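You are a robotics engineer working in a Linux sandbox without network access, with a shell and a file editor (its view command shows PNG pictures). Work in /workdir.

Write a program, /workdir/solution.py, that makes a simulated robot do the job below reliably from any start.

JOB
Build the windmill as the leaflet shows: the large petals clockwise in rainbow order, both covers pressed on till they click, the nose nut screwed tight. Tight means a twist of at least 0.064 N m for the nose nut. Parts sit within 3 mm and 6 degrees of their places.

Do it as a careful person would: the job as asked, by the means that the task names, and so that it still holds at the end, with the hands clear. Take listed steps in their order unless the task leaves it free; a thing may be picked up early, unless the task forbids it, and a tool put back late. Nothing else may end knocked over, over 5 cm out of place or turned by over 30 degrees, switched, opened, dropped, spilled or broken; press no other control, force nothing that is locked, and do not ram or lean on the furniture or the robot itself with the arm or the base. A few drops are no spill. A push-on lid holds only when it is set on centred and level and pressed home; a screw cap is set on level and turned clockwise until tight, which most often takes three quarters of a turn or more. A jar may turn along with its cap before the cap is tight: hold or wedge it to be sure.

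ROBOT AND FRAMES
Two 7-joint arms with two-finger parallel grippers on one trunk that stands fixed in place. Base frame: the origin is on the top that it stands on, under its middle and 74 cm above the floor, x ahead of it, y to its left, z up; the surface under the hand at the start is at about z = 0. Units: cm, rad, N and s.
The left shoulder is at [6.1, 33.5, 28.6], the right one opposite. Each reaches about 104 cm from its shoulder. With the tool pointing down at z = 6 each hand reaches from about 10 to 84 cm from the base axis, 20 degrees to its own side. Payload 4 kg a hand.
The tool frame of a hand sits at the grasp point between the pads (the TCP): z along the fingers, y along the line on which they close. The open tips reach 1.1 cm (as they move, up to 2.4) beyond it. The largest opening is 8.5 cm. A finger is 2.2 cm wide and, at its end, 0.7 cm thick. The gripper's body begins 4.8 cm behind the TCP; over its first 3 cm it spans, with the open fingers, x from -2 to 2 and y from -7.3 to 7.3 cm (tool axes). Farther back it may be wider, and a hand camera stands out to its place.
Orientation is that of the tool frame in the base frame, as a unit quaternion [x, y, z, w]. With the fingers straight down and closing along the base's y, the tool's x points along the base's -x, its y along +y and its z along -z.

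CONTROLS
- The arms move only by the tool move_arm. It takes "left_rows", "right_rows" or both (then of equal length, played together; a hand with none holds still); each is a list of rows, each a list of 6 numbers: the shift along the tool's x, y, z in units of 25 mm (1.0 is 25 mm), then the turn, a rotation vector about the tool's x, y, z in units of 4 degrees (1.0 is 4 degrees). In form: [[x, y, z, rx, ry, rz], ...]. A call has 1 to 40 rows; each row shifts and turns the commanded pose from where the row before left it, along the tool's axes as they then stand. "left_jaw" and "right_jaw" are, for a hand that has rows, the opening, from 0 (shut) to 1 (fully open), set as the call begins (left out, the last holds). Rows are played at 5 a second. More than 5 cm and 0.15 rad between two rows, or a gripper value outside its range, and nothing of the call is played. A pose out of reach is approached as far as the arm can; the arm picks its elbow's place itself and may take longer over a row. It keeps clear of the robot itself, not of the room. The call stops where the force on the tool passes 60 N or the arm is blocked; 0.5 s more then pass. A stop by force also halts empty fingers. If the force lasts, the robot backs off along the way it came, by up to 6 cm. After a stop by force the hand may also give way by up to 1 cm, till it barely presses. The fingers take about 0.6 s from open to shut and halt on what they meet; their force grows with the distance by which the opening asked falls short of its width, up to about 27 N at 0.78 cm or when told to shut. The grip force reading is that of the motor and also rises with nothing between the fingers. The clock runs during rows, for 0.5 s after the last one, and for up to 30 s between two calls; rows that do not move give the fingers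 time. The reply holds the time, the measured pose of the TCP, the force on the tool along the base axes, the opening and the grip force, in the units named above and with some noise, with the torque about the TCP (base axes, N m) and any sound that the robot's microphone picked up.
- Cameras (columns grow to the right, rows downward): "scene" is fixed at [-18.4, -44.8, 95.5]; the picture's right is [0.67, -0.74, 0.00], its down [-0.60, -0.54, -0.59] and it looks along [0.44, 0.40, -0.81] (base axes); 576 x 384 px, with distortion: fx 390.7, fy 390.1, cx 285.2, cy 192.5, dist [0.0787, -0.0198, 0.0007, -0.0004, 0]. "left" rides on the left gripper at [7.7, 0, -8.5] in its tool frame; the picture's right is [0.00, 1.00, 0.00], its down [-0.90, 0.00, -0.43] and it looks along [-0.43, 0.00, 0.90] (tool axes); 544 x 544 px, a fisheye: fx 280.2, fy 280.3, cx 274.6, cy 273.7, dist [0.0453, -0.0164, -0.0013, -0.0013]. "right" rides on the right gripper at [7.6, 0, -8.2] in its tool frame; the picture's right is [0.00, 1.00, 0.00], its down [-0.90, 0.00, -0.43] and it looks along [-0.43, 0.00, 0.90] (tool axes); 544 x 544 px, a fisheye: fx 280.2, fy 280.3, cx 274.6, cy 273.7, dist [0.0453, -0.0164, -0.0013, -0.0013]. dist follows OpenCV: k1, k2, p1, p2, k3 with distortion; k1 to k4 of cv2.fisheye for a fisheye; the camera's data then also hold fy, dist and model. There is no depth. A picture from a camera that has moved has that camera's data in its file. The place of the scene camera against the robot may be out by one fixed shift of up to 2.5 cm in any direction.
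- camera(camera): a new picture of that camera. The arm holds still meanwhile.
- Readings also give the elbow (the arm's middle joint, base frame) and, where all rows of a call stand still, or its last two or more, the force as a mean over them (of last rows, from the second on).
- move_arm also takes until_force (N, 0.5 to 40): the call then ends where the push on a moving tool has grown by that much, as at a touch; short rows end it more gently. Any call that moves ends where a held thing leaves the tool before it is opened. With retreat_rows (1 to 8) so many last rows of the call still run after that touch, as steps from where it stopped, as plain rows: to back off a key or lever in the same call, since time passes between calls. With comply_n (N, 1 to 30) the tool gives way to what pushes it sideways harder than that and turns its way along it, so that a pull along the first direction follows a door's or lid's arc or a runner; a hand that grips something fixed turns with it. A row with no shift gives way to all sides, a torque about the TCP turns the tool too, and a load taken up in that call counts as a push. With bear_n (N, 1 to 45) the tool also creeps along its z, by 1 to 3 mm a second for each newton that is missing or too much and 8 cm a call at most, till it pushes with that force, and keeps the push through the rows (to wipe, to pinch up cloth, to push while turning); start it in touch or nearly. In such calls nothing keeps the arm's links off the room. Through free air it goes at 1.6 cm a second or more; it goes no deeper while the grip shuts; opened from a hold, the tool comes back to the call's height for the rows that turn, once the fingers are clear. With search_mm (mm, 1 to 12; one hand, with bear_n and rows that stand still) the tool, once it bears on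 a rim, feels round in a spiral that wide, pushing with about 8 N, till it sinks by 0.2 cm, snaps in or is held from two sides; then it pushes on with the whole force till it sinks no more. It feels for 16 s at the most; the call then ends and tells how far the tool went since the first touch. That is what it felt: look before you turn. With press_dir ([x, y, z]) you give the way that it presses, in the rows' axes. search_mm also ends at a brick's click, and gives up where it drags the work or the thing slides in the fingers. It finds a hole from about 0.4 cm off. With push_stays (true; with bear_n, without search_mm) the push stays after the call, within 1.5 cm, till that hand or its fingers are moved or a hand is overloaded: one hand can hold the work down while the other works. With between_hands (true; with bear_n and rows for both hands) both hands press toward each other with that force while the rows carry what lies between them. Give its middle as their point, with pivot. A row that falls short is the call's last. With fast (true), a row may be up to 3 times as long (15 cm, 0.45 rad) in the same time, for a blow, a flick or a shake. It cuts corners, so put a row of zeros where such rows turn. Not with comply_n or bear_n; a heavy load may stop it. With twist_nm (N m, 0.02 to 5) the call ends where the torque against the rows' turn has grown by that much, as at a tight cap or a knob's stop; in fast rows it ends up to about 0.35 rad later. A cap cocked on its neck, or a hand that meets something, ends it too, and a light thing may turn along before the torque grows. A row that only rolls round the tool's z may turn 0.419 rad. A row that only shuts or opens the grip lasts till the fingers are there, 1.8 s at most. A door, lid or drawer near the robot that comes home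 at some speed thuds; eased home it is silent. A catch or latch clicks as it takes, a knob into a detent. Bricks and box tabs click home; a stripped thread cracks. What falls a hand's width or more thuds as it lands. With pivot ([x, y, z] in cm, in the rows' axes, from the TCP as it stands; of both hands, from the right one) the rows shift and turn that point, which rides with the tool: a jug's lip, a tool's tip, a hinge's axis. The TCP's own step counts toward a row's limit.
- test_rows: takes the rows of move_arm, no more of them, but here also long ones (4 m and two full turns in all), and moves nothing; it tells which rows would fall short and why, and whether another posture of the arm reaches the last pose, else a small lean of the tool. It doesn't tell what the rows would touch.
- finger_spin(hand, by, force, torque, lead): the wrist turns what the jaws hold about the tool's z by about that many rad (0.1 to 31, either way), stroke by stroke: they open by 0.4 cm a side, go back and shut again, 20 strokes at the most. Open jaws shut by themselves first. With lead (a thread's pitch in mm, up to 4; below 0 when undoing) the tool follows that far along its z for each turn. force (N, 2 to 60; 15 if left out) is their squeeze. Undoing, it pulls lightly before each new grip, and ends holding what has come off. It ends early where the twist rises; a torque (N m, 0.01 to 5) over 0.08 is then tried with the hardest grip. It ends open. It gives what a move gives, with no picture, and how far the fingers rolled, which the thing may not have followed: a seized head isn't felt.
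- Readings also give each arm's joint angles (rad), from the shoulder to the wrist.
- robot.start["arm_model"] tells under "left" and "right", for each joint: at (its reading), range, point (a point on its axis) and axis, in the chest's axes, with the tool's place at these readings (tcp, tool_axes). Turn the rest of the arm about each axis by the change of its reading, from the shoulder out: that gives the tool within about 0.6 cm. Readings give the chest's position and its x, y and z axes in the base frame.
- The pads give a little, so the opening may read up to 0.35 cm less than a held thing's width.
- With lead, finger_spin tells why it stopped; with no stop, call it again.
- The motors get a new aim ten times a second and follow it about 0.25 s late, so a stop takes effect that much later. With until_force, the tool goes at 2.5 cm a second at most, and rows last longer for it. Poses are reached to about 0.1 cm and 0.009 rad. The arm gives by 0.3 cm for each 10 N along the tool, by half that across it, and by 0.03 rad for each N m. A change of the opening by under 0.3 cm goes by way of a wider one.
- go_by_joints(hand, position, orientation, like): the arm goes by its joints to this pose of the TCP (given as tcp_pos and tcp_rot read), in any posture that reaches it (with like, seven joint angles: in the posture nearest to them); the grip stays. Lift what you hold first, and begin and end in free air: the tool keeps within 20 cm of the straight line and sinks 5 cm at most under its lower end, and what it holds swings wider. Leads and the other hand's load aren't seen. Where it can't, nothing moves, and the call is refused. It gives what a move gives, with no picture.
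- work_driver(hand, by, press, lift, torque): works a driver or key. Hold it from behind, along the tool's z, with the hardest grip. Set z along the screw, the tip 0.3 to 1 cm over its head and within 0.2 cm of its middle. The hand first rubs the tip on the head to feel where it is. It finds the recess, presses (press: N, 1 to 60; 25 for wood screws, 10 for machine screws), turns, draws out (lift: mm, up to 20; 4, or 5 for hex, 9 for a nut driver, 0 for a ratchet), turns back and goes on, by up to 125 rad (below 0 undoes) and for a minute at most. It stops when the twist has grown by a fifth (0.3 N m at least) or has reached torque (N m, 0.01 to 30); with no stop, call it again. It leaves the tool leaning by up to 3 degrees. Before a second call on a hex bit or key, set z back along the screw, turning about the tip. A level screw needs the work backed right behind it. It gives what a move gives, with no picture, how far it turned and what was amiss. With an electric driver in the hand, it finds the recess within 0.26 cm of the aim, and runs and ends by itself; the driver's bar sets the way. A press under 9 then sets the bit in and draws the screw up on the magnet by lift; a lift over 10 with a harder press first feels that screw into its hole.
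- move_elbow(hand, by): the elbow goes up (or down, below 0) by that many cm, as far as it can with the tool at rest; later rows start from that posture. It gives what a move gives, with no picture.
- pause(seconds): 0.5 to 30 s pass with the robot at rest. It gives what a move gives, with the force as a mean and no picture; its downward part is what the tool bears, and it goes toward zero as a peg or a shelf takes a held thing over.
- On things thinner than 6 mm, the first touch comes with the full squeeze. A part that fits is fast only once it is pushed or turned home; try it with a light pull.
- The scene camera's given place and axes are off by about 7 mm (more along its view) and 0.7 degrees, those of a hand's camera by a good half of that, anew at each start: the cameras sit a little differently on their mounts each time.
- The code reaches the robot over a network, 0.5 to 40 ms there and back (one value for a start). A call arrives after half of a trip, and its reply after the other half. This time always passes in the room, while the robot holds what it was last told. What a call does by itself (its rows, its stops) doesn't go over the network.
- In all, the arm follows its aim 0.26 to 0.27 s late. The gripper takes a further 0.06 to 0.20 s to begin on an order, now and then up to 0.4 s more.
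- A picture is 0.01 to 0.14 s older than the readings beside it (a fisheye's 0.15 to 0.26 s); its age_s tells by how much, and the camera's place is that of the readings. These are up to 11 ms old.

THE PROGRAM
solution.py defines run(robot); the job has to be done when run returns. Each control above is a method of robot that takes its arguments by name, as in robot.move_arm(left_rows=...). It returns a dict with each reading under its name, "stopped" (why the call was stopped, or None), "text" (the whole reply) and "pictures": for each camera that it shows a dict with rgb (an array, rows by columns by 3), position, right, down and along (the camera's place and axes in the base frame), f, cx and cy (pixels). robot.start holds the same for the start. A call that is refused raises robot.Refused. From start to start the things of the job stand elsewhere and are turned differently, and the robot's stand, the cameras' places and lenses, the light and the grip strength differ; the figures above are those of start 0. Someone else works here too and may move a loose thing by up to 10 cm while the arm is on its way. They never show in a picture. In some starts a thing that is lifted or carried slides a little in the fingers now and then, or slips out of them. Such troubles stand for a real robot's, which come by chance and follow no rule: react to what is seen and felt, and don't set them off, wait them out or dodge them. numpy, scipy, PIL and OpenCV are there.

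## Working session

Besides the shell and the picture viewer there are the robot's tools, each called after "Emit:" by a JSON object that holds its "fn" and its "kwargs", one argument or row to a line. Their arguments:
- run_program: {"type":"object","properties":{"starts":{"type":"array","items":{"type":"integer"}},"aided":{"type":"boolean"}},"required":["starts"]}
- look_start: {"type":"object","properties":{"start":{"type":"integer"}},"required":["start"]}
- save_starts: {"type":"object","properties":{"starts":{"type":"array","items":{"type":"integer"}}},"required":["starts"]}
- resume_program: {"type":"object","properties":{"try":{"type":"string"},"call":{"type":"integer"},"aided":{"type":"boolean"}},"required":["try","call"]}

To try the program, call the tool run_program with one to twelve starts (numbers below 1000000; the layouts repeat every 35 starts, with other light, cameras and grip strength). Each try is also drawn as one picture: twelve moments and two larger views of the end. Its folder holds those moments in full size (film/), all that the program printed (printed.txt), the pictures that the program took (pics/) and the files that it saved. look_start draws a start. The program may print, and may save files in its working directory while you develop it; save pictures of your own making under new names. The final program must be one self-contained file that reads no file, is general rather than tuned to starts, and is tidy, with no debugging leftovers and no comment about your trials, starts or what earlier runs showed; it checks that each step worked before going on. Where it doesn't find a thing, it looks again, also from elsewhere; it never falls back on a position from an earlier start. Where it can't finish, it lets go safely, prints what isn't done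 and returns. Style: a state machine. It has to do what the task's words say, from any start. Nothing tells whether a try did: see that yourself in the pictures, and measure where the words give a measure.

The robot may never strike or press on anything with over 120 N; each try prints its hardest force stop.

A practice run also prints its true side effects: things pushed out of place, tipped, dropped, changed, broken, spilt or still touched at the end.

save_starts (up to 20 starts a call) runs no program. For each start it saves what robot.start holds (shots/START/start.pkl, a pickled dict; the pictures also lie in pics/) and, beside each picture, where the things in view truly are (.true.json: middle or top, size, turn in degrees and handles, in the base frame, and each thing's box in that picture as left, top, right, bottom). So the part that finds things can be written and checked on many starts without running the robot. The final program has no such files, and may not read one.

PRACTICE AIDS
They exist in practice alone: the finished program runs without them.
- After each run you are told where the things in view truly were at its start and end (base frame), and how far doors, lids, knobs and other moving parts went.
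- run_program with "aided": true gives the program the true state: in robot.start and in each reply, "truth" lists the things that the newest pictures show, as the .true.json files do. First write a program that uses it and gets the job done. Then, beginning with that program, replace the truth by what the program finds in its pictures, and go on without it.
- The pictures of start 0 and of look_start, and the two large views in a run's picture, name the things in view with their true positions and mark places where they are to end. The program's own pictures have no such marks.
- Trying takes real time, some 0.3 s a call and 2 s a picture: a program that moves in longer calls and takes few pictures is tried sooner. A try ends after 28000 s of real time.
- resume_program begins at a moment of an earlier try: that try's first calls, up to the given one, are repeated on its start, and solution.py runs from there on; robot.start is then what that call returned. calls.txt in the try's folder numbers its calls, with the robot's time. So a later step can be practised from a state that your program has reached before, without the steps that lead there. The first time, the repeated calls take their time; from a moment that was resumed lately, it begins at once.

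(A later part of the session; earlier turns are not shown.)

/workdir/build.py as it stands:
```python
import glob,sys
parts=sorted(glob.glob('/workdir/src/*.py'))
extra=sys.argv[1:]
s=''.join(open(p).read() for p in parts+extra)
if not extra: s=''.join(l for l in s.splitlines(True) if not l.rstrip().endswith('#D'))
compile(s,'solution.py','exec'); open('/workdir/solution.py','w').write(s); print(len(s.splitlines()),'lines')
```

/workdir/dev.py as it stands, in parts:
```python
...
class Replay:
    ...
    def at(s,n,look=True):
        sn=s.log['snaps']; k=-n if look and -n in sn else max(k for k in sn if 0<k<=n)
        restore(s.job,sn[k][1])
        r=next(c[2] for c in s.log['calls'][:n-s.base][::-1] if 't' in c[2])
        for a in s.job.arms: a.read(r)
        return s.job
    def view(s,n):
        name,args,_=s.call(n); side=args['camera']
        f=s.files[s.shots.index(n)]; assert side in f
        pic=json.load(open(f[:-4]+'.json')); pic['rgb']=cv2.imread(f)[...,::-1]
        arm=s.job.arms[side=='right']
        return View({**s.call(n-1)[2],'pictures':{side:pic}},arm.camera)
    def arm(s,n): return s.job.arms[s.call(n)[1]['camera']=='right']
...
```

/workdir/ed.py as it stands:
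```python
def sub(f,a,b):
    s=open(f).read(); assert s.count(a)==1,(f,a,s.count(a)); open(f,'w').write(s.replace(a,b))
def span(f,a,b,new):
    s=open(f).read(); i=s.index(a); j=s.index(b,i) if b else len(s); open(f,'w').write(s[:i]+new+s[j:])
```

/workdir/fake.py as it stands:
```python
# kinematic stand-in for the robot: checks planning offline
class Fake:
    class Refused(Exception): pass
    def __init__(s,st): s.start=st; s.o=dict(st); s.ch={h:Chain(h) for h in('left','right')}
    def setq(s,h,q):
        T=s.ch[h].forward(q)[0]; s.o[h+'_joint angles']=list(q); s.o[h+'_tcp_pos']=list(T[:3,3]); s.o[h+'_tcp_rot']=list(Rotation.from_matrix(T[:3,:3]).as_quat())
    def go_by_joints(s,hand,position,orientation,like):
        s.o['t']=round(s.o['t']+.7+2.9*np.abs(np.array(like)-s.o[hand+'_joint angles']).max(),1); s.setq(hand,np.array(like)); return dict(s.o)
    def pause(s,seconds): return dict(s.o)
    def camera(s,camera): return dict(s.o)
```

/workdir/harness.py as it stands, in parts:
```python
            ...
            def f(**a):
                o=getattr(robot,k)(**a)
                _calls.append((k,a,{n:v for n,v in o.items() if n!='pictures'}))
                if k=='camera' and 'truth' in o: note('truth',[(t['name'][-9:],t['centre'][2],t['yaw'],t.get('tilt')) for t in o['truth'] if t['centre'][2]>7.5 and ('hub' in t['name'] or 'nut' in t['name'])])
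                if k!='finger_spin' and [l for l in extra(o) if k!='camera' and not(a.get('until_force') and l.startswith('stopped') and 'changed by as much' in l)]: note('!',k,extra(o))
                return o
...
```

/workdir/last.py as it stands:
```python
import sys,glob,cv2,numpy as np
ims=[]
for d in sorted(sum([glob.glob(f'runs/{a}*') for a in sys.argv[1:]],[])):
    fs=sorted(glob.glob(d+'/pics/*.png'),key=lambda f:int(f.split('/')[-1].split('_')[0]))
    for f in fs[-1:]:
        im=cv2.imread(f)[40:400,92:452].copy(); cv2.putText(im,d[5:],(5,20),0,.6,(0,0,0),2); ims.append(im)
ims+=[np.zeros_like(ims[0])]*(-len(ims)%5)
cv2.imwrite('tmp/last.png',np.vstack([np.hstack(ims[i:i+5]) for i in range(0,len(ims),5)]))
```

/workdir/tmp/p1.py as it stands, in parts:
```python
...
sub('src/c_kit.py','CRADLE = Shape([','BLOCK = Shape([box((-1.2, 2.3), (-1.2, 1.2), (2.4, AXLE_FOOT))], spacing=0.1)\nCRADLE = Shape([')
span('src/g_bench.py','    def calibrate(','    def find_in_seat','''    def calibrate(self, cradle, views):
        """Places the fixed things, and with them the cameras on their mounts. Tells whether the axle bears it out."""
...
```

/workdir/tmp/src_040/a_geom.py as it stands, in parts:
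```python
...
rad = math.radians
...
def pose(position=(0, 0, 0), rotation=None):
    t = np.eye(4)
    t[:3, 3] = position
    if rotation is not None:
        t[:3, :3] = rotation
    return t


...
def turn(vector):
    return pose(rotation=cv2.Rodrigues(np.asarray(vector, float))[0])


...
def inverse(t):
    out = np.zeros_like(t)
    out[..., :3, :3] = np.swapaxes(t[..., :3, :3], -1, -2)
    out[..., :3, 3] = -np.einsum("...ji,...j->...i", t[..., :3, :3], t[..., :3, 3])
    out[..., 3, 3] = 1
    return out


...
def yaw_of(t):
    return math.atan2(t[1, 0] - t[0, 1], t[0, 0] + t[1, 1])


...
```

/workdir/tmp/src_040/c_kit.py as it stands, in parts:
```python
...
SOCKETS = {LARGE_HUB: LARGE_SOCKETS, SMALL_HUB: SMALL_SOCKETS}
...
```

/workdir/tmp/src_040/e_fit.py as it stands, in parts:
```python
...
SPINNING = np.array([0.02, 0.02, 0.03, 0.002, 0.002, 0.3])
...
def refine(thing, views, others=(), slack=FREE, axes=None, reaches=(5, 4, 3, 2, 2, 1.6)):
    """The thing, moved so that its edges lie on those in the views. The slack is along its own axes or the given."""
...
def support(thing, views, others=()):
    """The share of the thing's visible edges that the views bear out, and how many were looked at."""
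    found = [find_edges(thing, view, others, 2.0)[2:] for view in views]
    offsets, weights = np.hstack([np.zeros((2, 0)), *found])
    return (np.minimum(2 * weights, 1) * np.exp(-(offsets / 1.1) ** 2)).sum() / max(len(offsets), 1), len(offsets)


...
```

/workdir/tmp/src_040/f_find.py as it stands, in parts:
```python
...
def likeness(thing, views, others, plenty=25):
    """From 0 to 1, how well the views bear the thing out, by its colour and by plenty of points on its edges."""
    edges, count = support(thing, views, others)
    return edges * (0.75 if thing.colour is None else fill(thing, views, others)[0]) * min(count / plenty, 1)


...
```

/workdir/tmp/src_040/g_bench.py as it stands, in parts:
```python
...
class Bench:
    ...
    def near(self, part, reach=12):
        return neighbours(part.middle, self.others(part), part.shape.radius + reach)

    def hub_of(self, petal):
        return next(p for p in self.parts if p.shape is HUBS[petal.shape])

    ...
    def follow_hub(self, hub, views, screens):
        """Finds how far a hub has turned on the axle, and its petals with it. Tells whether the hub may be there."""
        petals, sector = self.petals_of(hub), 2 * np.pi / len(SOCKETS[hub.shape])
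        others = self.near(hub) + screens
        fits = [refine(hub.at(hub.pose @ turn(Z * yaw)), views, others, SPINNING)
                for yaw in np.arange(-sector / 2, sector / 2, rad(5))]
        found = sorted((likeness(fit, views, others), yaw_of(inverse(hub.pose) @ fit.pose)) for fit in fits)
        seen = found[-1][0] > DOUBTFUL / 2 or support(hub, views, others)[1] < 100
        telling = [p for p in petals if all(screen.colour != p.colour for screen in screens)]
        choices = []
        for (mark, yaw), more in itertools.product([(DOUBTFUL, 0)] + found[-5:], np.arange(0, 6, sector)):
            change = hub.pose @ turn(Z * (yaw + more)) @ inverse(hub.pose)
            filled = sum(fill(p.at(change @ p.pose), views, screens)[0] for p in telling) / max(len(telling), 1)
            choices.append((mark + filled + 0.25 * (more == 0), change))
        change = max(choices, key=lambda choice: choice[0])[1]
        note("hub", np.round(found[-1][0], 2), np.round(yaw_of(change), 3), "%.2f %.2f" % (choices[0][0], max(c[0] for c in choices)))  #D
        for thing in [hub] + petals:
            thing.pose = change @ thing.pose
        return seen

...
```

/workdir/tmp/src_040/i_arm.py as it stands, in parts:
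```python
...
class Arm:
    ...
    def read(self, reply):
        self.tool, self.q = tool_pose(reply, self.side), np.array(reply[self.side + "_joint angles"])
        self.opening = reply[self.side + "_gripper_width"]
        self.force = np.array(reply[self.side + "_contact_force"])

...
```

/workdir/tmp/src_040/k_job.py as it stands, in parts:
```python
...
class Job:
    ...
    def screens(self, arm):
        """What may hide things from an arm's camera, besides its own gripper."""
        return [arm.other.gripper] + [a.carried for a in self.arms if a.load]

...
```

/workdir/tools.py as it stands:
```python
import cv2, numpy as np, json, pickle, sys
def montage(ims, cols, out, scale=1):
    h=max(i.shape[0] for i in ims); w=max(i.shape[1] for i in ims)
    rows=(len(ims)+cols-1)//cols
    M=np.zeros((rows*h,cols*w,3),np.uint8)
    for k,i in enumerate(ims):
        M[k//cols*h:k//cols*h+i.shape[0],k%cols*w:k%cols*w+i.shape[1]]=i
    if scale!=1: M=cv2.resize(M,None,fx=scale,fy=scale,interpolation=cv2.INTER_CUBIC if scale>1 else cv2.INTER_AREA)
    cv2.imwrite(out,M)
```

View /workdir/tmp/v.png

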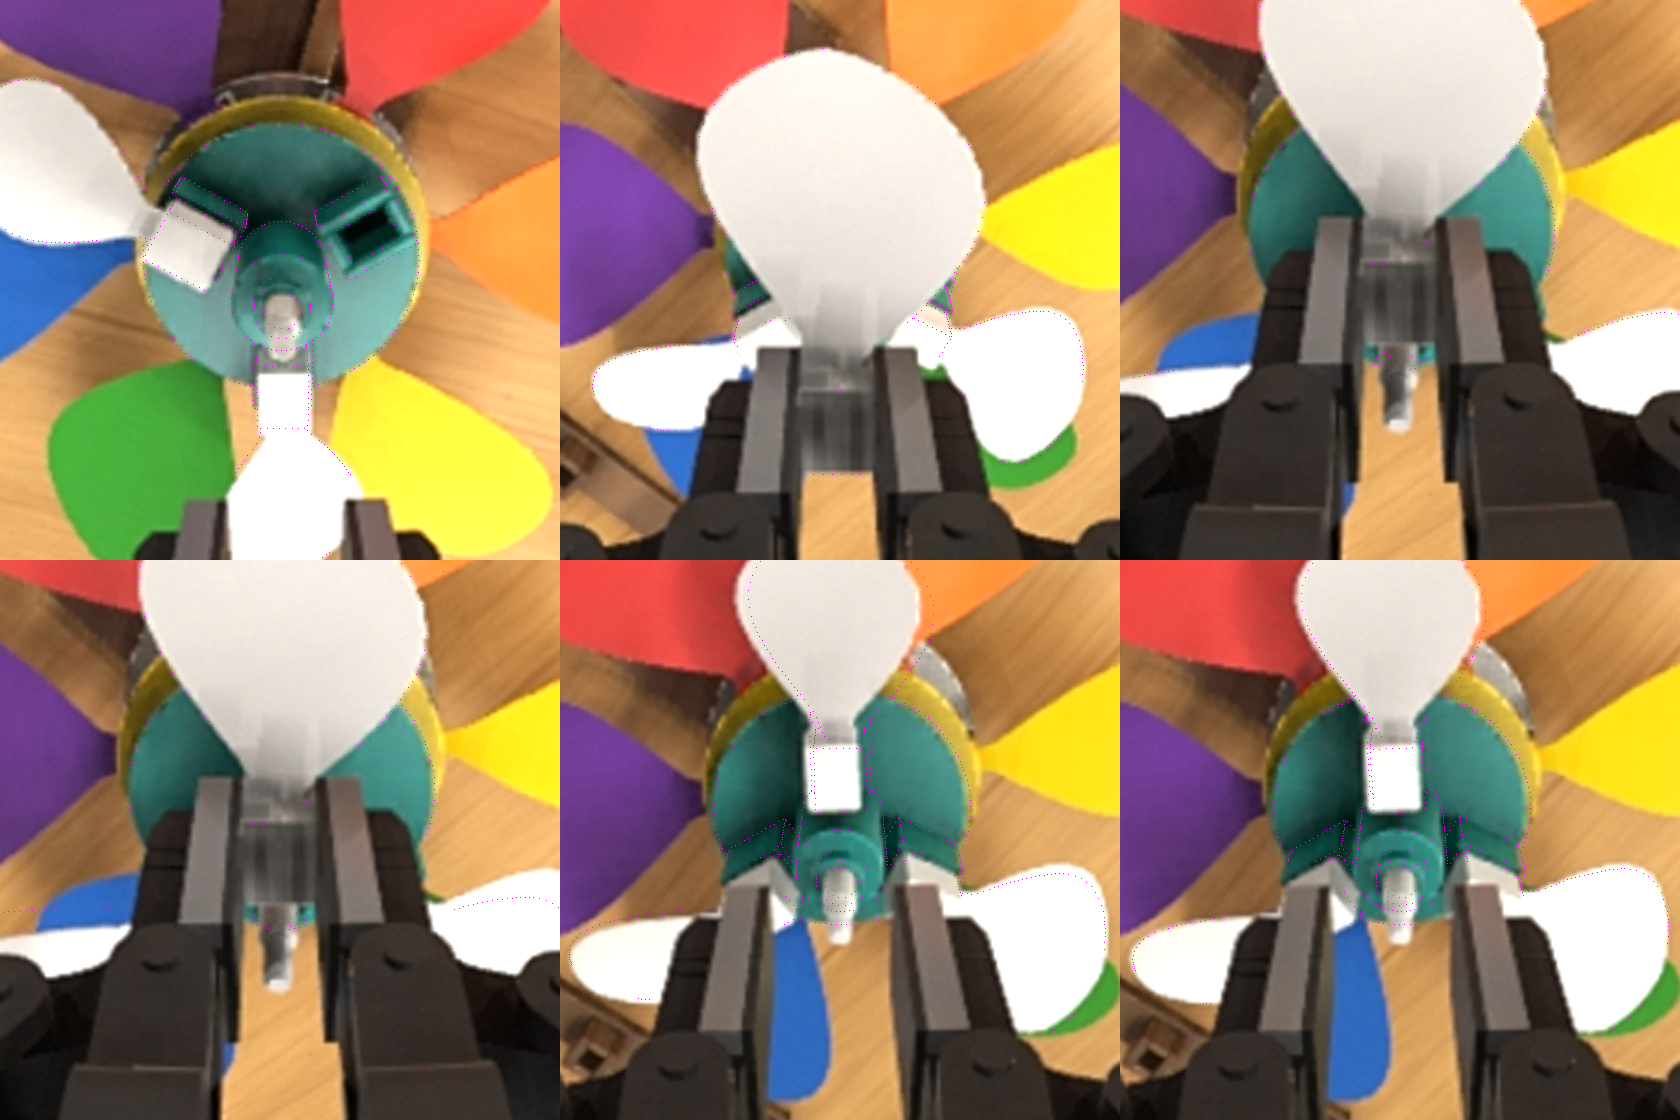

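```bash
cd /workdir && cat > tmp/t50.py <<'E'
exec(open('dev.py').read())
import re
for run in sorted(glob.glob('runs/040*')):
    rp=Replay(run[5:])
    for l in open(run+'/notes.txt'):
        m=re.match(r'\[(\d+) \d+\] hub (.*)',l)
        if not m: continue
        n=int(m[1])
        if n not in rp.shots: continue
        job=rp.at(n); a=rp.arm(n); b=job.bench
        if not a.load: continue
        v=rp.view(n); hub=b.hub_of(job.part); sector=2*np.pi/len(SOCKETS[hub.shape])
        others=b.near(hub)+job.screens(a)
        fits=[refine(hub.at(hub.pose@turn(Z*y)),[v],others,SPINNING) for y in np.arange(-sector/2,sector/2,rad(5))]
        r=[(round(likeness(f,[v],others),2),round(yaw_of(inverse(hub.pose)@f.pose),2),support(f,[v],others)[1]) for f in fits]
        own=r[len(r)//2]; far=max([x for x in r if abs(x[1]-own[1])>.06])
        print(run[-2:],n,job.part.name,m[2],'own',*own,'far',*far)
E
python3 tmp/t50.py
```

```text
44 224 red petal 0.79 -0.0 0.55 1.04 own 0.79 -0.0 763 far 0.6 0.09 775
44 273 orange petal 0.6 -0.014 1.47 1.78 own 0.6 -0.01 278 far 0.41 -0.11 272
44 331 yellow petal 0.6 -0.007 1.48 1.78 own 0.6 -0.01 284 far 0.45 0.07 267
44 364 green petal 0.6 0.009 1.14 1.45 own 0.6 0.01 847 far 0.44 -0.06 821
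44 399 blue petal 0.73 -0.002 1.49 1.91 own 0.73 -0.0 382 far 0.54 0.11 397
44 438 purple petal 0.72 -0.001 1.52 1.94 own 0.72 -0.0 527 far 0.56 0.08 529
44 614 small petal 1 0.78 -0.019 0.55 1.03 own 0.78 -0.02 67 far 0.77 -0.09 59
44 694 small petal 2 0.69 0.006 0.55 0.94 own 0.68 0.0 497 far 0.55 -0.14 497
44 751 small petal 3 0.76 0.026 0.55 1.01 own 0.74 -0.02 61 far 0.64 -0.25 77
45 219 red petal 0.7 -0.001 0.55 0.95 own 0.7 -0.0 386 far 0.47 0.07 385
45 248 orange petal 0.66 0.006 1.50 1.85 own 0.65 0.01 297 far 0.42 0.13 270
45 279 yellow petal 0.73 0.003 1.49 1.93 own 0.73 0.0 671 far 0.52 -0.08 652
45 312 green petal 0.54 -0.017 1.32 1.55 own 0.54 -0.02 267 far 0.39 -0.11 260
45 347 blue petal 0.67 -0.002 1.32 1.69 own 0.66 -0.0 261 far 0.51 -0.1 255
45 420 purple petal 0.72 0.0 1.51 1.94 own 0.72 0.0 516 far 0.51 -0.08 502
45 601 small petal 1 0.75 -0.008 0.55 1.00 own 0.75 -0.01 63 far 0.75 -0.07 62
45 653 small petal 2 0.72 -0.016 0.55 0.97 own 0.71 -0.0 502 far 0.58 -0.14 497
45 710 small petal 3 0.78 -0.117 0.55 1.03 own 0.77 0.0 65 far 0.77 -0.12 66
46 250 red petal 0.77 0.002 0.55 1.02 own 0.77 0.0 923 far 0.54 -0.09 922
46 302 orange petal 0.57 -0.005 1.47 1.74 own 0.56 -0.01 250 far 0.38 -0.12 242
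46 337 yellow petal 0.44 0.007 1.01 1.15 own 0.44 0.01 730 far 0.28 0.08 740
46 373 green petal 0.57 -0.003 1.14 1.41 own 0.57 -0.0 827 far 0.42 -0.07 814
46 406 blue petal 0.54 -0.008 1.30 1.54 own 0.54 -0.01 217 far 0.39 -0.11 214
46 439 purple petal 0.35 0.01 1.31 1.37 own 0.34 0.01 135 far 0.23 -0.09 130
46 566 small petal 1 0.61 0.0 0.55 0.86 own 0.61 0.0 555 far 0.48 0.12 557
46 656 small petal 2 0.74 -0.006 0.55 0.99 own 0.74 -0.01 487 far 0.57 0.05 496
46 704 small petal 3 0.56 -0.015 0.55 0.81 own 0.56 -0.02 68 far 0.49 -0.13 68
47 224 red petal 0.7 -0.005 0.55 0.95 own 0.73 -0.0 264 far 0.44 -0.12 254
47 305 orange petal 0.68 0.001 1.48 1.86 own 0.68 0.0 430 far 0.51 -0.09 440
47 372 yellow petal 0.72 0.003 1.49 1.91 own 0.72 0.0 675 far 0.53 -0.08 672
47 407 green petal 0.61 -0.001 1.15 1.47 own 0.61 -0.0 843 far 0.46 -0.12 793
47 445 blue petal 0.68 0.004 1.52 1.89 own 0.68 0.0 567 far 0.51 0.09 591
47 478 purple petal 0.75 -0.0 1.51 1.96 own 0.75 -0.0 515 far 0.55 0.07 532
47 659 small petal 1 0.68 -0.002 0.55 0.93 own 0.69 -0.0 558 far 0.51 -0.13 556
47 714 small petal 2 0.62 -0.005 0.55 0.87 own 0.62 -0.01 495 far 0.48 -0.12 506
47 769 small petal 3 0.65 0.004 0.55 0.90 own 0.64 0.0 425 far 0.5 0.11 425
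48 266 red petal 0.57 -0.001 0.55 0.82 own 0.57 -0.0 949 far 0.36 0.07 983
48 301 orange petal 0.63 0.0 1.26 1.59 own 0.63 0.0 912 far 0.42 -0.14 897
48 333 yellow petal 0.53 -0.006 1.47 1.70 own 0.53 -0.01 253 far 0.39 -0.1 250
48 369 green petal 0.6 0.004 1.13 1.44 own 0.6 0.0 843 far 0.46 -0.07 812
48 404 blue petal 0.55 -0.009 1.32 1.57 own 0.53 -0.01 234 far 0.39 0.05 243
48 436 purple petal 0.13 0.0 1.15 1.15 own 0.12 0.02 44 far 0.12 0.18 43
48 602 small petal 1 0.7 -0.005 0.55 0.95 own 0.7 -0.0 563 far 0.55 0.1 552
48 654 small petal 2 0.63 0.013 0.55 0.88 own 0.62 0.01 488 far 0.49 0.13 485
48 705 small petal 3 0.8 -0.006 0.55 1.05 own 0.8 -0.01 69 far 0.78 -0.07 66
```

```bash
cd /workdir && cat > tmp/e1.py <<'E'
from ed import *
g='src/g_bench.py'
sub(g,"found = sorted((likeness(fit, views, others), yaw_of","found = sorted((likeness(fit, views, others, 240), yaw_of")
sub(g,"support(hub, views, others)[1] < 100","support(hub, views, others)[1] < 170")
E
PYTHONPATH=. python3 tmp/e1.py; python3 build.py harness.py; rm -rf runs/03[3-9]*/pics
```

```text
2785 lines
```

Emit:
{"fn": "run_program", "kwargs": {
  "starts": [49,50,51,52,53]
}}

```text
start 49: the program ran to its end; ended at 1528 s after 777 calls; force stops 0; side effects: none; picture: runs/041_start49/film.png
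truly, at the start (base frame, cm): axle collar middle [23.1, -12.2, 0.7], turned -93.0 degrees; large hub middle [20.6, 47.4, 2.0], turned -31.0 degrees; large petal middle [26.4, 33.2, 1.2], turned 115.0 degrees; large petal middle [19.9, -21.6, 2.9], turned -90.0 degrees; large petal middle [32.5, -35.3, 1.2], turned -161.0 degrees; large petal middle [38.4, 29.2, 1.2], turned 78.0 degrees; large petal middle [52.6, -23.4, 1.2], turned -15.0 degrees; large petal middle [35.8, 12.8, 1.2], turned 22.0 degrees; small hub middle [22.0, -47.9, 2.0], turned -167.0 degrees; small petal middle [60.3, -32.7, 1.4], turned 36.0 degrees; small petal middle [32.6, -23.3, 1.4], turned 24.0 degrees; small petal middle [11.7, -0.5, 1.4], turned 154.0 degrees; large hub cover middle [36.9, 46.3, 0.8], turned -89.0 degrees; small hub cover middle [7.2, -21.4, 0.8], turned -121.0 degrees; nose nut middle [50.0, -10.3, 0.9], turned 18.0 degrees; leaflet middle [56.9, 27.6, 13.3], turned -94.0 degrees
truly, at the end (base frame, cm): large hub middle [29.0, 2.0, 6.0], turned 37.0 degrees; large petal middle [21.9, 5.1, 6.4], turned 157.0 degrees; large petal middle [28.2, 9.7, 6.4], turned 97.0 degrees; large petal middle [35.3, 6.6, 6.4], turned 37.0 degrees; large petal middle [36.2, -1.2, 6.4], turned -23.0 degrees; large petal middle [29.9, -5.8, 6.4], turned -83.0 degrees; large petal middle [22.8, -2.7, 6.4], turned -143.0 degrees; small hub middle [29.0, 2.0, 11.1], turned 159.0 degrees; small petal middle [32.7, 5.0, 11.1], turned 39.0 degrees; small petal middle [29.8, -2.8, 11.1], turned -81.0 degrees; small petal middle [24.5, 3.6, 11.1], turned 159.0 degrees; large hub cover middle [29.0, 2.0, 8.3], turned -180.0 degrees; small hub cover middle [29.0, 2.0, 13.4], turned -113.0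 degrees; nose nut middle [29.0, 2.0, 15.2], turned 2.0 degrees
collar: it has slipped out of the fingers
The windmill is built.

start 50: the program ran to its end; ended at 1618 s after 872 calls; force stops 0; side effects: none; picture: runs/041_start50/film.png
truly, at the start (base frame, cm): axle collar middle [18.0, 23.0, 0.7], turned -38.0 degrees; large hub middle [24.1, 57.4, 2.0], turned 11.0 degrees; large petal middle [39.9, 40.2, 1.9], turned -104.0 degrees; large petal middle [19.4, -15.6, 1.2], turned -18.0 degrees; large petal middle [59.5, 4.5, 1.2], turned -65.0 degrees; large petal middle [34.1, 26.6, 1.2], turned -100.0 degrees; large petal middle [45.9, -24.8, 1.2], turned -172.0 degrees; large petal middle [19.6, 38.9, 1.2], turned -167.0 degrees; small hub middle [32.0, -35.5, 2.0], turned -60.0 degrees; small petal middle [25.1, 4.5, 1.4], turned 13.0 degrees; small petal middle [32.1, 6.2, 1.4], turned -122.0 degrees; small petal middle [41.0, 9.9, 1.4], turned 94.0 degrees; large hub cover middle [46.1, 26.2, 0.8], turned 139.0 degrees; small hub cover middle [40.1, -10.9, 0.8], turned -172.0 degrees; nose nut middle [8.8, -12.6, 0.9], turned -172.0 degrees; windmill stick middle [47.1, 17.0, 8.0], turned -90.0 degrees
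truly, at the end (base frame, cm): large hub middle [34.0, 17.0, 6.0], turned -77.0 degrees; large petal middle [35.6, 9.3, 6.4], turned -77.0 degrees; large petal middle [28.2, 11.7, 6.4], turned -137.0 degrees; large petal middle [26.6, 19.4, 6.4], turned 163.0 degrees; large petal middle [32.3, 24.6, 6.4], turned 103.0 degrees; large petal middle [39.8, 22.2, 6.4], turned 43.0 degrees; large petal middle [41.4, 14.6, 6.4], turned -17.0 degrees; small hub middle [34.0, 17.0, 11.1], turned 44.0 degrees; small petal middle [29.4, 18.3, 11.1], turned 164.0 degrees; small petal middle [37.4, 20.3, 11.1], turned 44.0 degrees; small petal middle [35.2, 12.3, 11.1], turned -76.0 degrees; large hub cover middle [34.0, 17.0, 8.3], turned 167.0 degrees; small hub cover middle [34.0, 17.0, 13.4], turned -127.0 degrees; nose nut middle [34.0, 17.0, 15.2], turned -113.0 degrees
The windmill is built.

start 51: the program ran to its end; ended at 1501 s after 822 calls; force stops 0; side effects: none; picture: runs/041_start51/film.png
truly, at the start (base frame, cm): axle collar middle [37.4, 9.4, 0.7], turned 9.0 degrees; large hub middle [17.9, 58.0, 2.0], turned -132.0 degrees; large petal middle [33.6, 40.6, 2.9], turned 90.0 degrees; large petal middle [55.0, -18.1, 1.2], turned 28.0 degrees; large petal middle [22.1, 12.7, 1.2], turned -147.0 degrees; large petal middle [45.4, 47.5, 1.2], turned -17.0 degrees; large petal middle [31.7, 0.9, 1.5], turned -172.0 degrees; large petal middle [45.4, 64.5, 1.2], turned 107.0 degrees; small hub middle [8.5, 13.0, 2.0], turned -136.0 degrees; small petal middle [23.7, -10.1, 1.4], turned 152.0 degrees; small petal middle [66.7, 7.4, 1.4], turned 51.0 degrees; small petal middle [52.2, 12.1, 1.4], turned 147.0 degrees; large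 hub cover middle [30.7, 27.7, 0.8], turned -77.0 degrees; small hub cover middle [37.0, -38.5, 0.8], turned 178.0 degrees; nose nut middle [14.7, -10.5, 0.9], turned 103.0 degrees; windmill stick middle [47.1, 17.0, 8.0], turned -90.0 degrees
truly, at the end (base frame, cm): large hub middle [34.0, 17.1, 6.0], turned 176.0 degrees; large petal middle [38.5, 23.5, 6.4], turned 56.0 degrees; large petal middle [41.8, 16.4, 6.4], turned -4.0 degrees; large petal middle [37.3, 10.0, 6.4], turned -64.0 degrees; large petal middle [29.5, 10.7, 6.4], turned -124.0 degrees; large petal middle [26.2, 17.7, 6.4], turned 176.0 degrees; large petal middle [30.7, 24.1, 6.4], turned 116.0 degrees; small hub middle [34.0, 17.0, 11.1], turned -131.0 degrees; small petal middle [30.9, 13.4, 11.1], turned -131.0 degrees; small petal middle [38.7, 16.1, 11.1], turned -11.0 degrees; small petal middle [32.4, 21.6, 11.1], turned 109.0 degrees; large hub cover middle [34.0, 17.1, 8.3], turned -157.0 degrees; small hub cover middle [34.0, 17.0, 13.4], turned -133.0 degrees; nose nut middle [34.0, 17.0, 15.2], turned 148.0 degrees
large hub: something is no longer where it was
The windmill is built.

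start 52: the program ran to its end; ended at 1728 s after 933 calls; force stops 0; side effects: none; picture: runs/041_start52/film.png
truly, at the start (base frame, cm): axle collar middle [51.1, -29.4, 0.7], turned 97.0 degrees; large hub middle [12.2, 20.0, 2.0], turned 3.0 degrees; large petal middle [27.1, -7.9, 1.2], turned 130.0 degrees; large petal middle [23.5, -28.1, 1.2], turned 1.0 degrees; large petal middle [33.2, -45.1, 1.2], turned -58.0 degrees; large petal middle [37.6, 15.4, 1.2], turned 69.0 degrees; large petal middle [51.0, -52.3, 1.2], turned -43.0 degrees; large petal middle [13.2, -14.5, 1.2], turned 177.0 degrees; small hub middle [10.1, -43.8, 2.0], turned 53.0 degrees; small petal middle [21.9, -45.6, 1.4], turned -48.0 degrees; small petal middle [38.7, -9.4, 1.4], turned -51.0 degrees; small petal middle [46.8, -41.1, 1.1], turned -110.0 degrees; large hub cover middle [30.1, 28.7, 0.8], turned 80.0 degrees; small hub cover middle [29.7, -56.6, 0.8], turned -81.0 degrees; nose nut middle [36.3, -24.9, 0.9], turned 137.0 degrees; windmill stick middle [42.1, -18.0, 8.0], turned -90.0 degrees
truly, at the end (base frame, cm): large hub middle [29.0, -18.0, 6.0], turned -15.0 degrees; large petal middle [23.4, -23.4, 6.4], turned -135.0 degrees; large petal middle [34.5, -12.5, 6.4], turned 45.0 degrees; large petal middle [36.5, -20.0, 6.4], turned -15.0 degrees; large petal middle [30.9, -25.5, 6.4], turned -75.0 degrees; small hub middle [29.0, -18.0, 11.1], turned 60.0 degrees; small petal middle [31.4, -22.1, 11.1], turned -60.0 degrees; small petal middle [24.2, -18.0, 11.1], turned 180.0 degrees; small petal middle [31.3, -13.8, 11.1], turned 60.0 degrees; large hub cover middle [29.0, -18.0, 8.3], turned 136.0 degrees; small hub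 cover middle [29.0, -18.0, 13.4], turned 23.0 degrees; nose nut middle [29.0, -18.0, 15.2], turned -173.0 degrees
small petal 1: it has slipped out of the fingers
small petal 1: it has slipped out of the fingers
The windmill is built.

start 53: the program ran to its end; ended at 1431 s after 769 calls; force stops 0; side effects: none; picture: runs/041_start53/film.png
truly, at the start (base frame, cm): axle collar middle [26.4, 23.1, 0.7], turned 106.0 degrees; large hub middle [35.9, 26.9, 2.0], turned -75.0 degrees; large petal middle [33.6, 40.6, 2.9], turned 90.0 degrees; large petal middle [27.3, 8.8, 1.2], turned -11.0 degrees; large petal middle [32.2, -17.4, 1.2], turned 123.0 degrees; large petal middle [13.3, 59.9, 1.2], turned 83.0 degrees; large petal middle [8.7, 13.8, 1.2], turned 107.0 degrees; large petal middle [18.0, 47.7, 1.2], turned -4.0 degrees; small hub middle [20.8, -27.2, 2.0], turned -175.0 degrees; small petal middle [63.7, -13.2, 1.4], turned -148.0 degrees; small petal middle [52.0, -13.9, 1.4], turned -154.0 degrees; small petal middle [58.5, 8.8, 1.4], turned 89.0 degrees; large hub cover middle [43.4, 58.1, 0.8], turned 145.0 degrees; small hub cover middle [13.2, -4.4, 0.8], turned 104.0 degrees; nose nut middle [20.3, -11.9, 0.9], turned 31.0 degrees; leaflet middle [62.7, 44.8, 13.3], turned -85.0 degrees
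truly, at the end (base frame, cm): large hub middle [34.1, 17.0, 6.0], turned -58.0 degrees; large petal middle [41.9, 17.1, 6.4], turned 2.0 degrees; large petal middle [38.1, 10.3, 6.4], turned -58.0 degrees; large petal middle [30.3, 10.1, 6.4], turned -118.0 degrees; large petal middle [26.3, 16.8, 6.4], turned -178.0 degrees; large petal middle [30.0, 23.6, 6.4], turned 122.0 degrees; large petal middle [37.8, 23.8, 6.4], turned 62.0 degrees; small hub middle [34.1, 17.0, 11.1], turned -127.0 degrees; small petal middle [31.2, 13.1, 11.1], turned -127.0 degrees; small petal middle [38.8, 16.5, 11.1], turned -7.0 degrees; small petal middle [32.1, 21.3, 11.1], turned 113.0 degrees; large hub cover middle [34.1, 17.0, 8.3], turned 129.0 degrees; small hub cover middle [34.1, 17.0, 13.4], turned 68.0 degrees; nose nut middle [34.0, 17.0, 15.2], turned 76.0 degrees
small petal 2: there is no way to pick it up
small petal 3: the fingers met something on their way in
The windmill is built.
```

```bash
cd /workdir; python3 summ.py 041 | grep -v "refused\|thread \[-\?0\.[1-9]"; python3 last.py 041
```

```text
== 041_start49
56 ! go_by_joints ['stopped (left hand): the held thing left the tool; the commanded pose is now the measured one'] <collar left>
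56 TROUBLE it has slipped out of the fingers 
69 found collar [27.847 -4.251 0.9 ] 1.57 
252 hub 0.57 0.129 1.36 1.77 <orange petal left>
351 find_hold 2 0.75 [ 0.05 -0.03 0.27 -0.01 0.03 0.01] <blue petal right>
480 gate 5.18 [0. 0.] STOP6 [ 0.11 0.05 5.1 0. -0. 0. ] <small hub left>
489 hub 0.73 0.131 0.55 0.98 
535 hub 0.26 0.0 0.55 0.55 <small petal 1 left>
601 find_hold 2 0.59 [-0.27 0.01 0.22 -0.02 0.1 -0.03] 
740 thread [-0. 0.7] STOP6 [-0.29 0.73 0.97 -0. -0. 0.01] <nose nut left>
746 thread [0. 0.] STOP10 [ 0.06 -0.05 0.37 0. -0. 0.01] 
775 real 2256 cpu 132 MB 367 
== 041_start50
395 find_hold 2 0.79 [ 0.3 0.03 0.08 0.01 -0.35 0. ] <blue petal right>
606 hub 0.22 0.0 0.55 0.55 <small petal 1 left>
624 confirm 0.24 180 0.76 [-0.04 0.01 0.13 0. 0. 0.02] <small petal 2 right>
796 press 10 16.05 [-0.9 -0.3 1.1] <small cover right>
799 press 18 15.51 [0.8 0.4 2.2] snap 
834 thread [ 0.35 -0.61] STOP5 [-0.43 -0.72 1.05 -0. -0. 0. ] <nose nut left>
840 thread [0. 0.] STOP10 [ 0. 0.04 0.44 -0. -0. -0. ] 
859 seated? nose nut 0.75 145 [-0.04 -0.1 0.41] [ 0. -0.02 0.01] 
869 real 2508 cpu 131 MB 431 
== 041_start51
48 found small petal 3 [66.712 7.354 1.416] 1.4 
80 gate 11.64 [0. 0.] STOP5 [ 0.12 0.02 11.65 0.01 -0. 0. ] <collar left>
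177 TROUBLE something is no longer where it was <large hub left>
189 found large hub [20.346 66.019 2.025] 0.0 
217 gate 10.24 [0. 0.] STOP6 [-0.05 0.11 10.24 -0. 0. -0. ] <large hub left>
225 hub 0.81 0.087 0.55 1.06 
316 gate 1.71 [0. 0.] STOP5 [-0.12 -0.01 1.5 -0.01 0. 0. ] <yellow petal right>
350 hub 0.2 0.0 0.87 0.87 <green petal left>
478 press 10 11.2 [-0.6 -0.9 0.9] <large cover left>
480 press 18 10.64 [-0.3 0.4 -0.4] snap 
552 find_hold 2 0.66 [-0.21 0.05 -0.02 0.01 0.02 0.03] <small petal 1 left>
636 hub 0.25 0.0 0.55 0.55 <small petal 2 left>
690 hub 0.25 0.0 0.55 0.55 
788 thread [ 0.35 -0.61] STOP5 [-0.13 -0.63 1.09 -0. -0. -0. ] <nose nut left>
793 thread [0. 0.] STOP8 [ 0.01 0.01 0.46 0. -0. -0. ] 
811 seated? nose nut 0.68 145 [-0.1 -0.08 0.42] [ 0.02 -0.01 0. ] 
821 real 2297 cpu 121 MB 360 
== 041_start52
168 found purple petal [ 56.22 -27.254 1.088] 0.68 
176 confirm 0.41 276 0.77 [ 0.01 -0. -0.02 0. -0. -0. ] <small petal 1 clearing right>
405 hub 0.2 0.0 0.79 0.79 <blue petal left>
471 hub 0.26 0.0 1.33 1.33 <purple petal right>
578 ! move_arm ['stopped in row 4 (right hand): the held thing left the tool; the commanded pose is now the measured one'] <small petal 1 right>
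578 TROUBLE it has slipped out of the fingers 
580 find_hold 1 0.19 [-0.39 0.4 0.66 -0.14 0.51 -0.58] 
580 find_hold 1 0.18 [-0.1 0.44 -0.26 -0.11 0.4 -0.53] 
580 find_hold 1 0.10 [-0.17 0.24 0.15 -0.02 -0.01 -0.06] 
581 ! go_by_joints ['stopped (right hand): the held thing left the tool; the commanded pose is now the measured one'] 
591 found small petal 1 [ 60.479 -38.157 1.425] 1.41 
632 ! go_by_joints ['heard: thud', 'stopped (left hand): the held thing left the tool; the commanded pose is now the measured one'] 
632 TROUBLE it has slipped out of the fingers 
645 found small petal 1 [ 62.254 -32.141 1.132] 2.57 
690 find_hold 2 0.58 [ 0.08 -0.01 0.18 -0. 0.08 -0. ] 
744 hub 0.21 0.0 0.55 0.55 <small petal 2 right>
799 hub 0.28 0.0 0.55 0.55 
893 thread [0. 0.] STOP9 [ 0.09 -0.06 0.44 -0. 0.01 0. ] 
926 real 2537 cpu 146 MB 415 
== 041_start53
348 hub 0.22 0.0 1.36 1.36 <purple petal left>
447 hub 0.78 -0.126 0.55 1.03 <small hub left>
505 TROUBLE there is no way to pick it up <small petal 1 right>
516 hub 0.0 0.0 0.55 0.55 
516 found small petal 2 [58.52 8.691 1.472] 1.41 
544 find_hold 2 0.59 [-0. -0.01 0.44 0.04 0.13 -0.01] <small petal 2 left>
583 ! move_arm ['left hand out of reach, approached as far as the arm can: row 3 (row 3: joint 4 at its end (1 is at the shoulder); short by 0.6 cm an <small petal 3 left>
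587 TROUBLE the fingers met something on their way in 
589 ! move_arm ['left hand out of reach, approached as far as the arm can: row 1 (row 1: joint 4 at its end (1 is at the shoulder); short by 0.5 cm an 
600 hub 0.0 0.0 0.55 0.55 
600 found small petal 3 [ 51.973 -13.956 1.394] 1.41 
648 hub 0.25 0.0 0.55 0.55 <small petal 3 right>
736 thread [0. 0.7] STOP5 [ 0.57 0.53 1.04 -0. -0. 0. ] <nose nut left>
740 thread [0. 0.] STOP7 [ 0.03 -0.01 0.44 -0. -0. 0. ] 
769 real 2217 cpu 106 MB 364 
```

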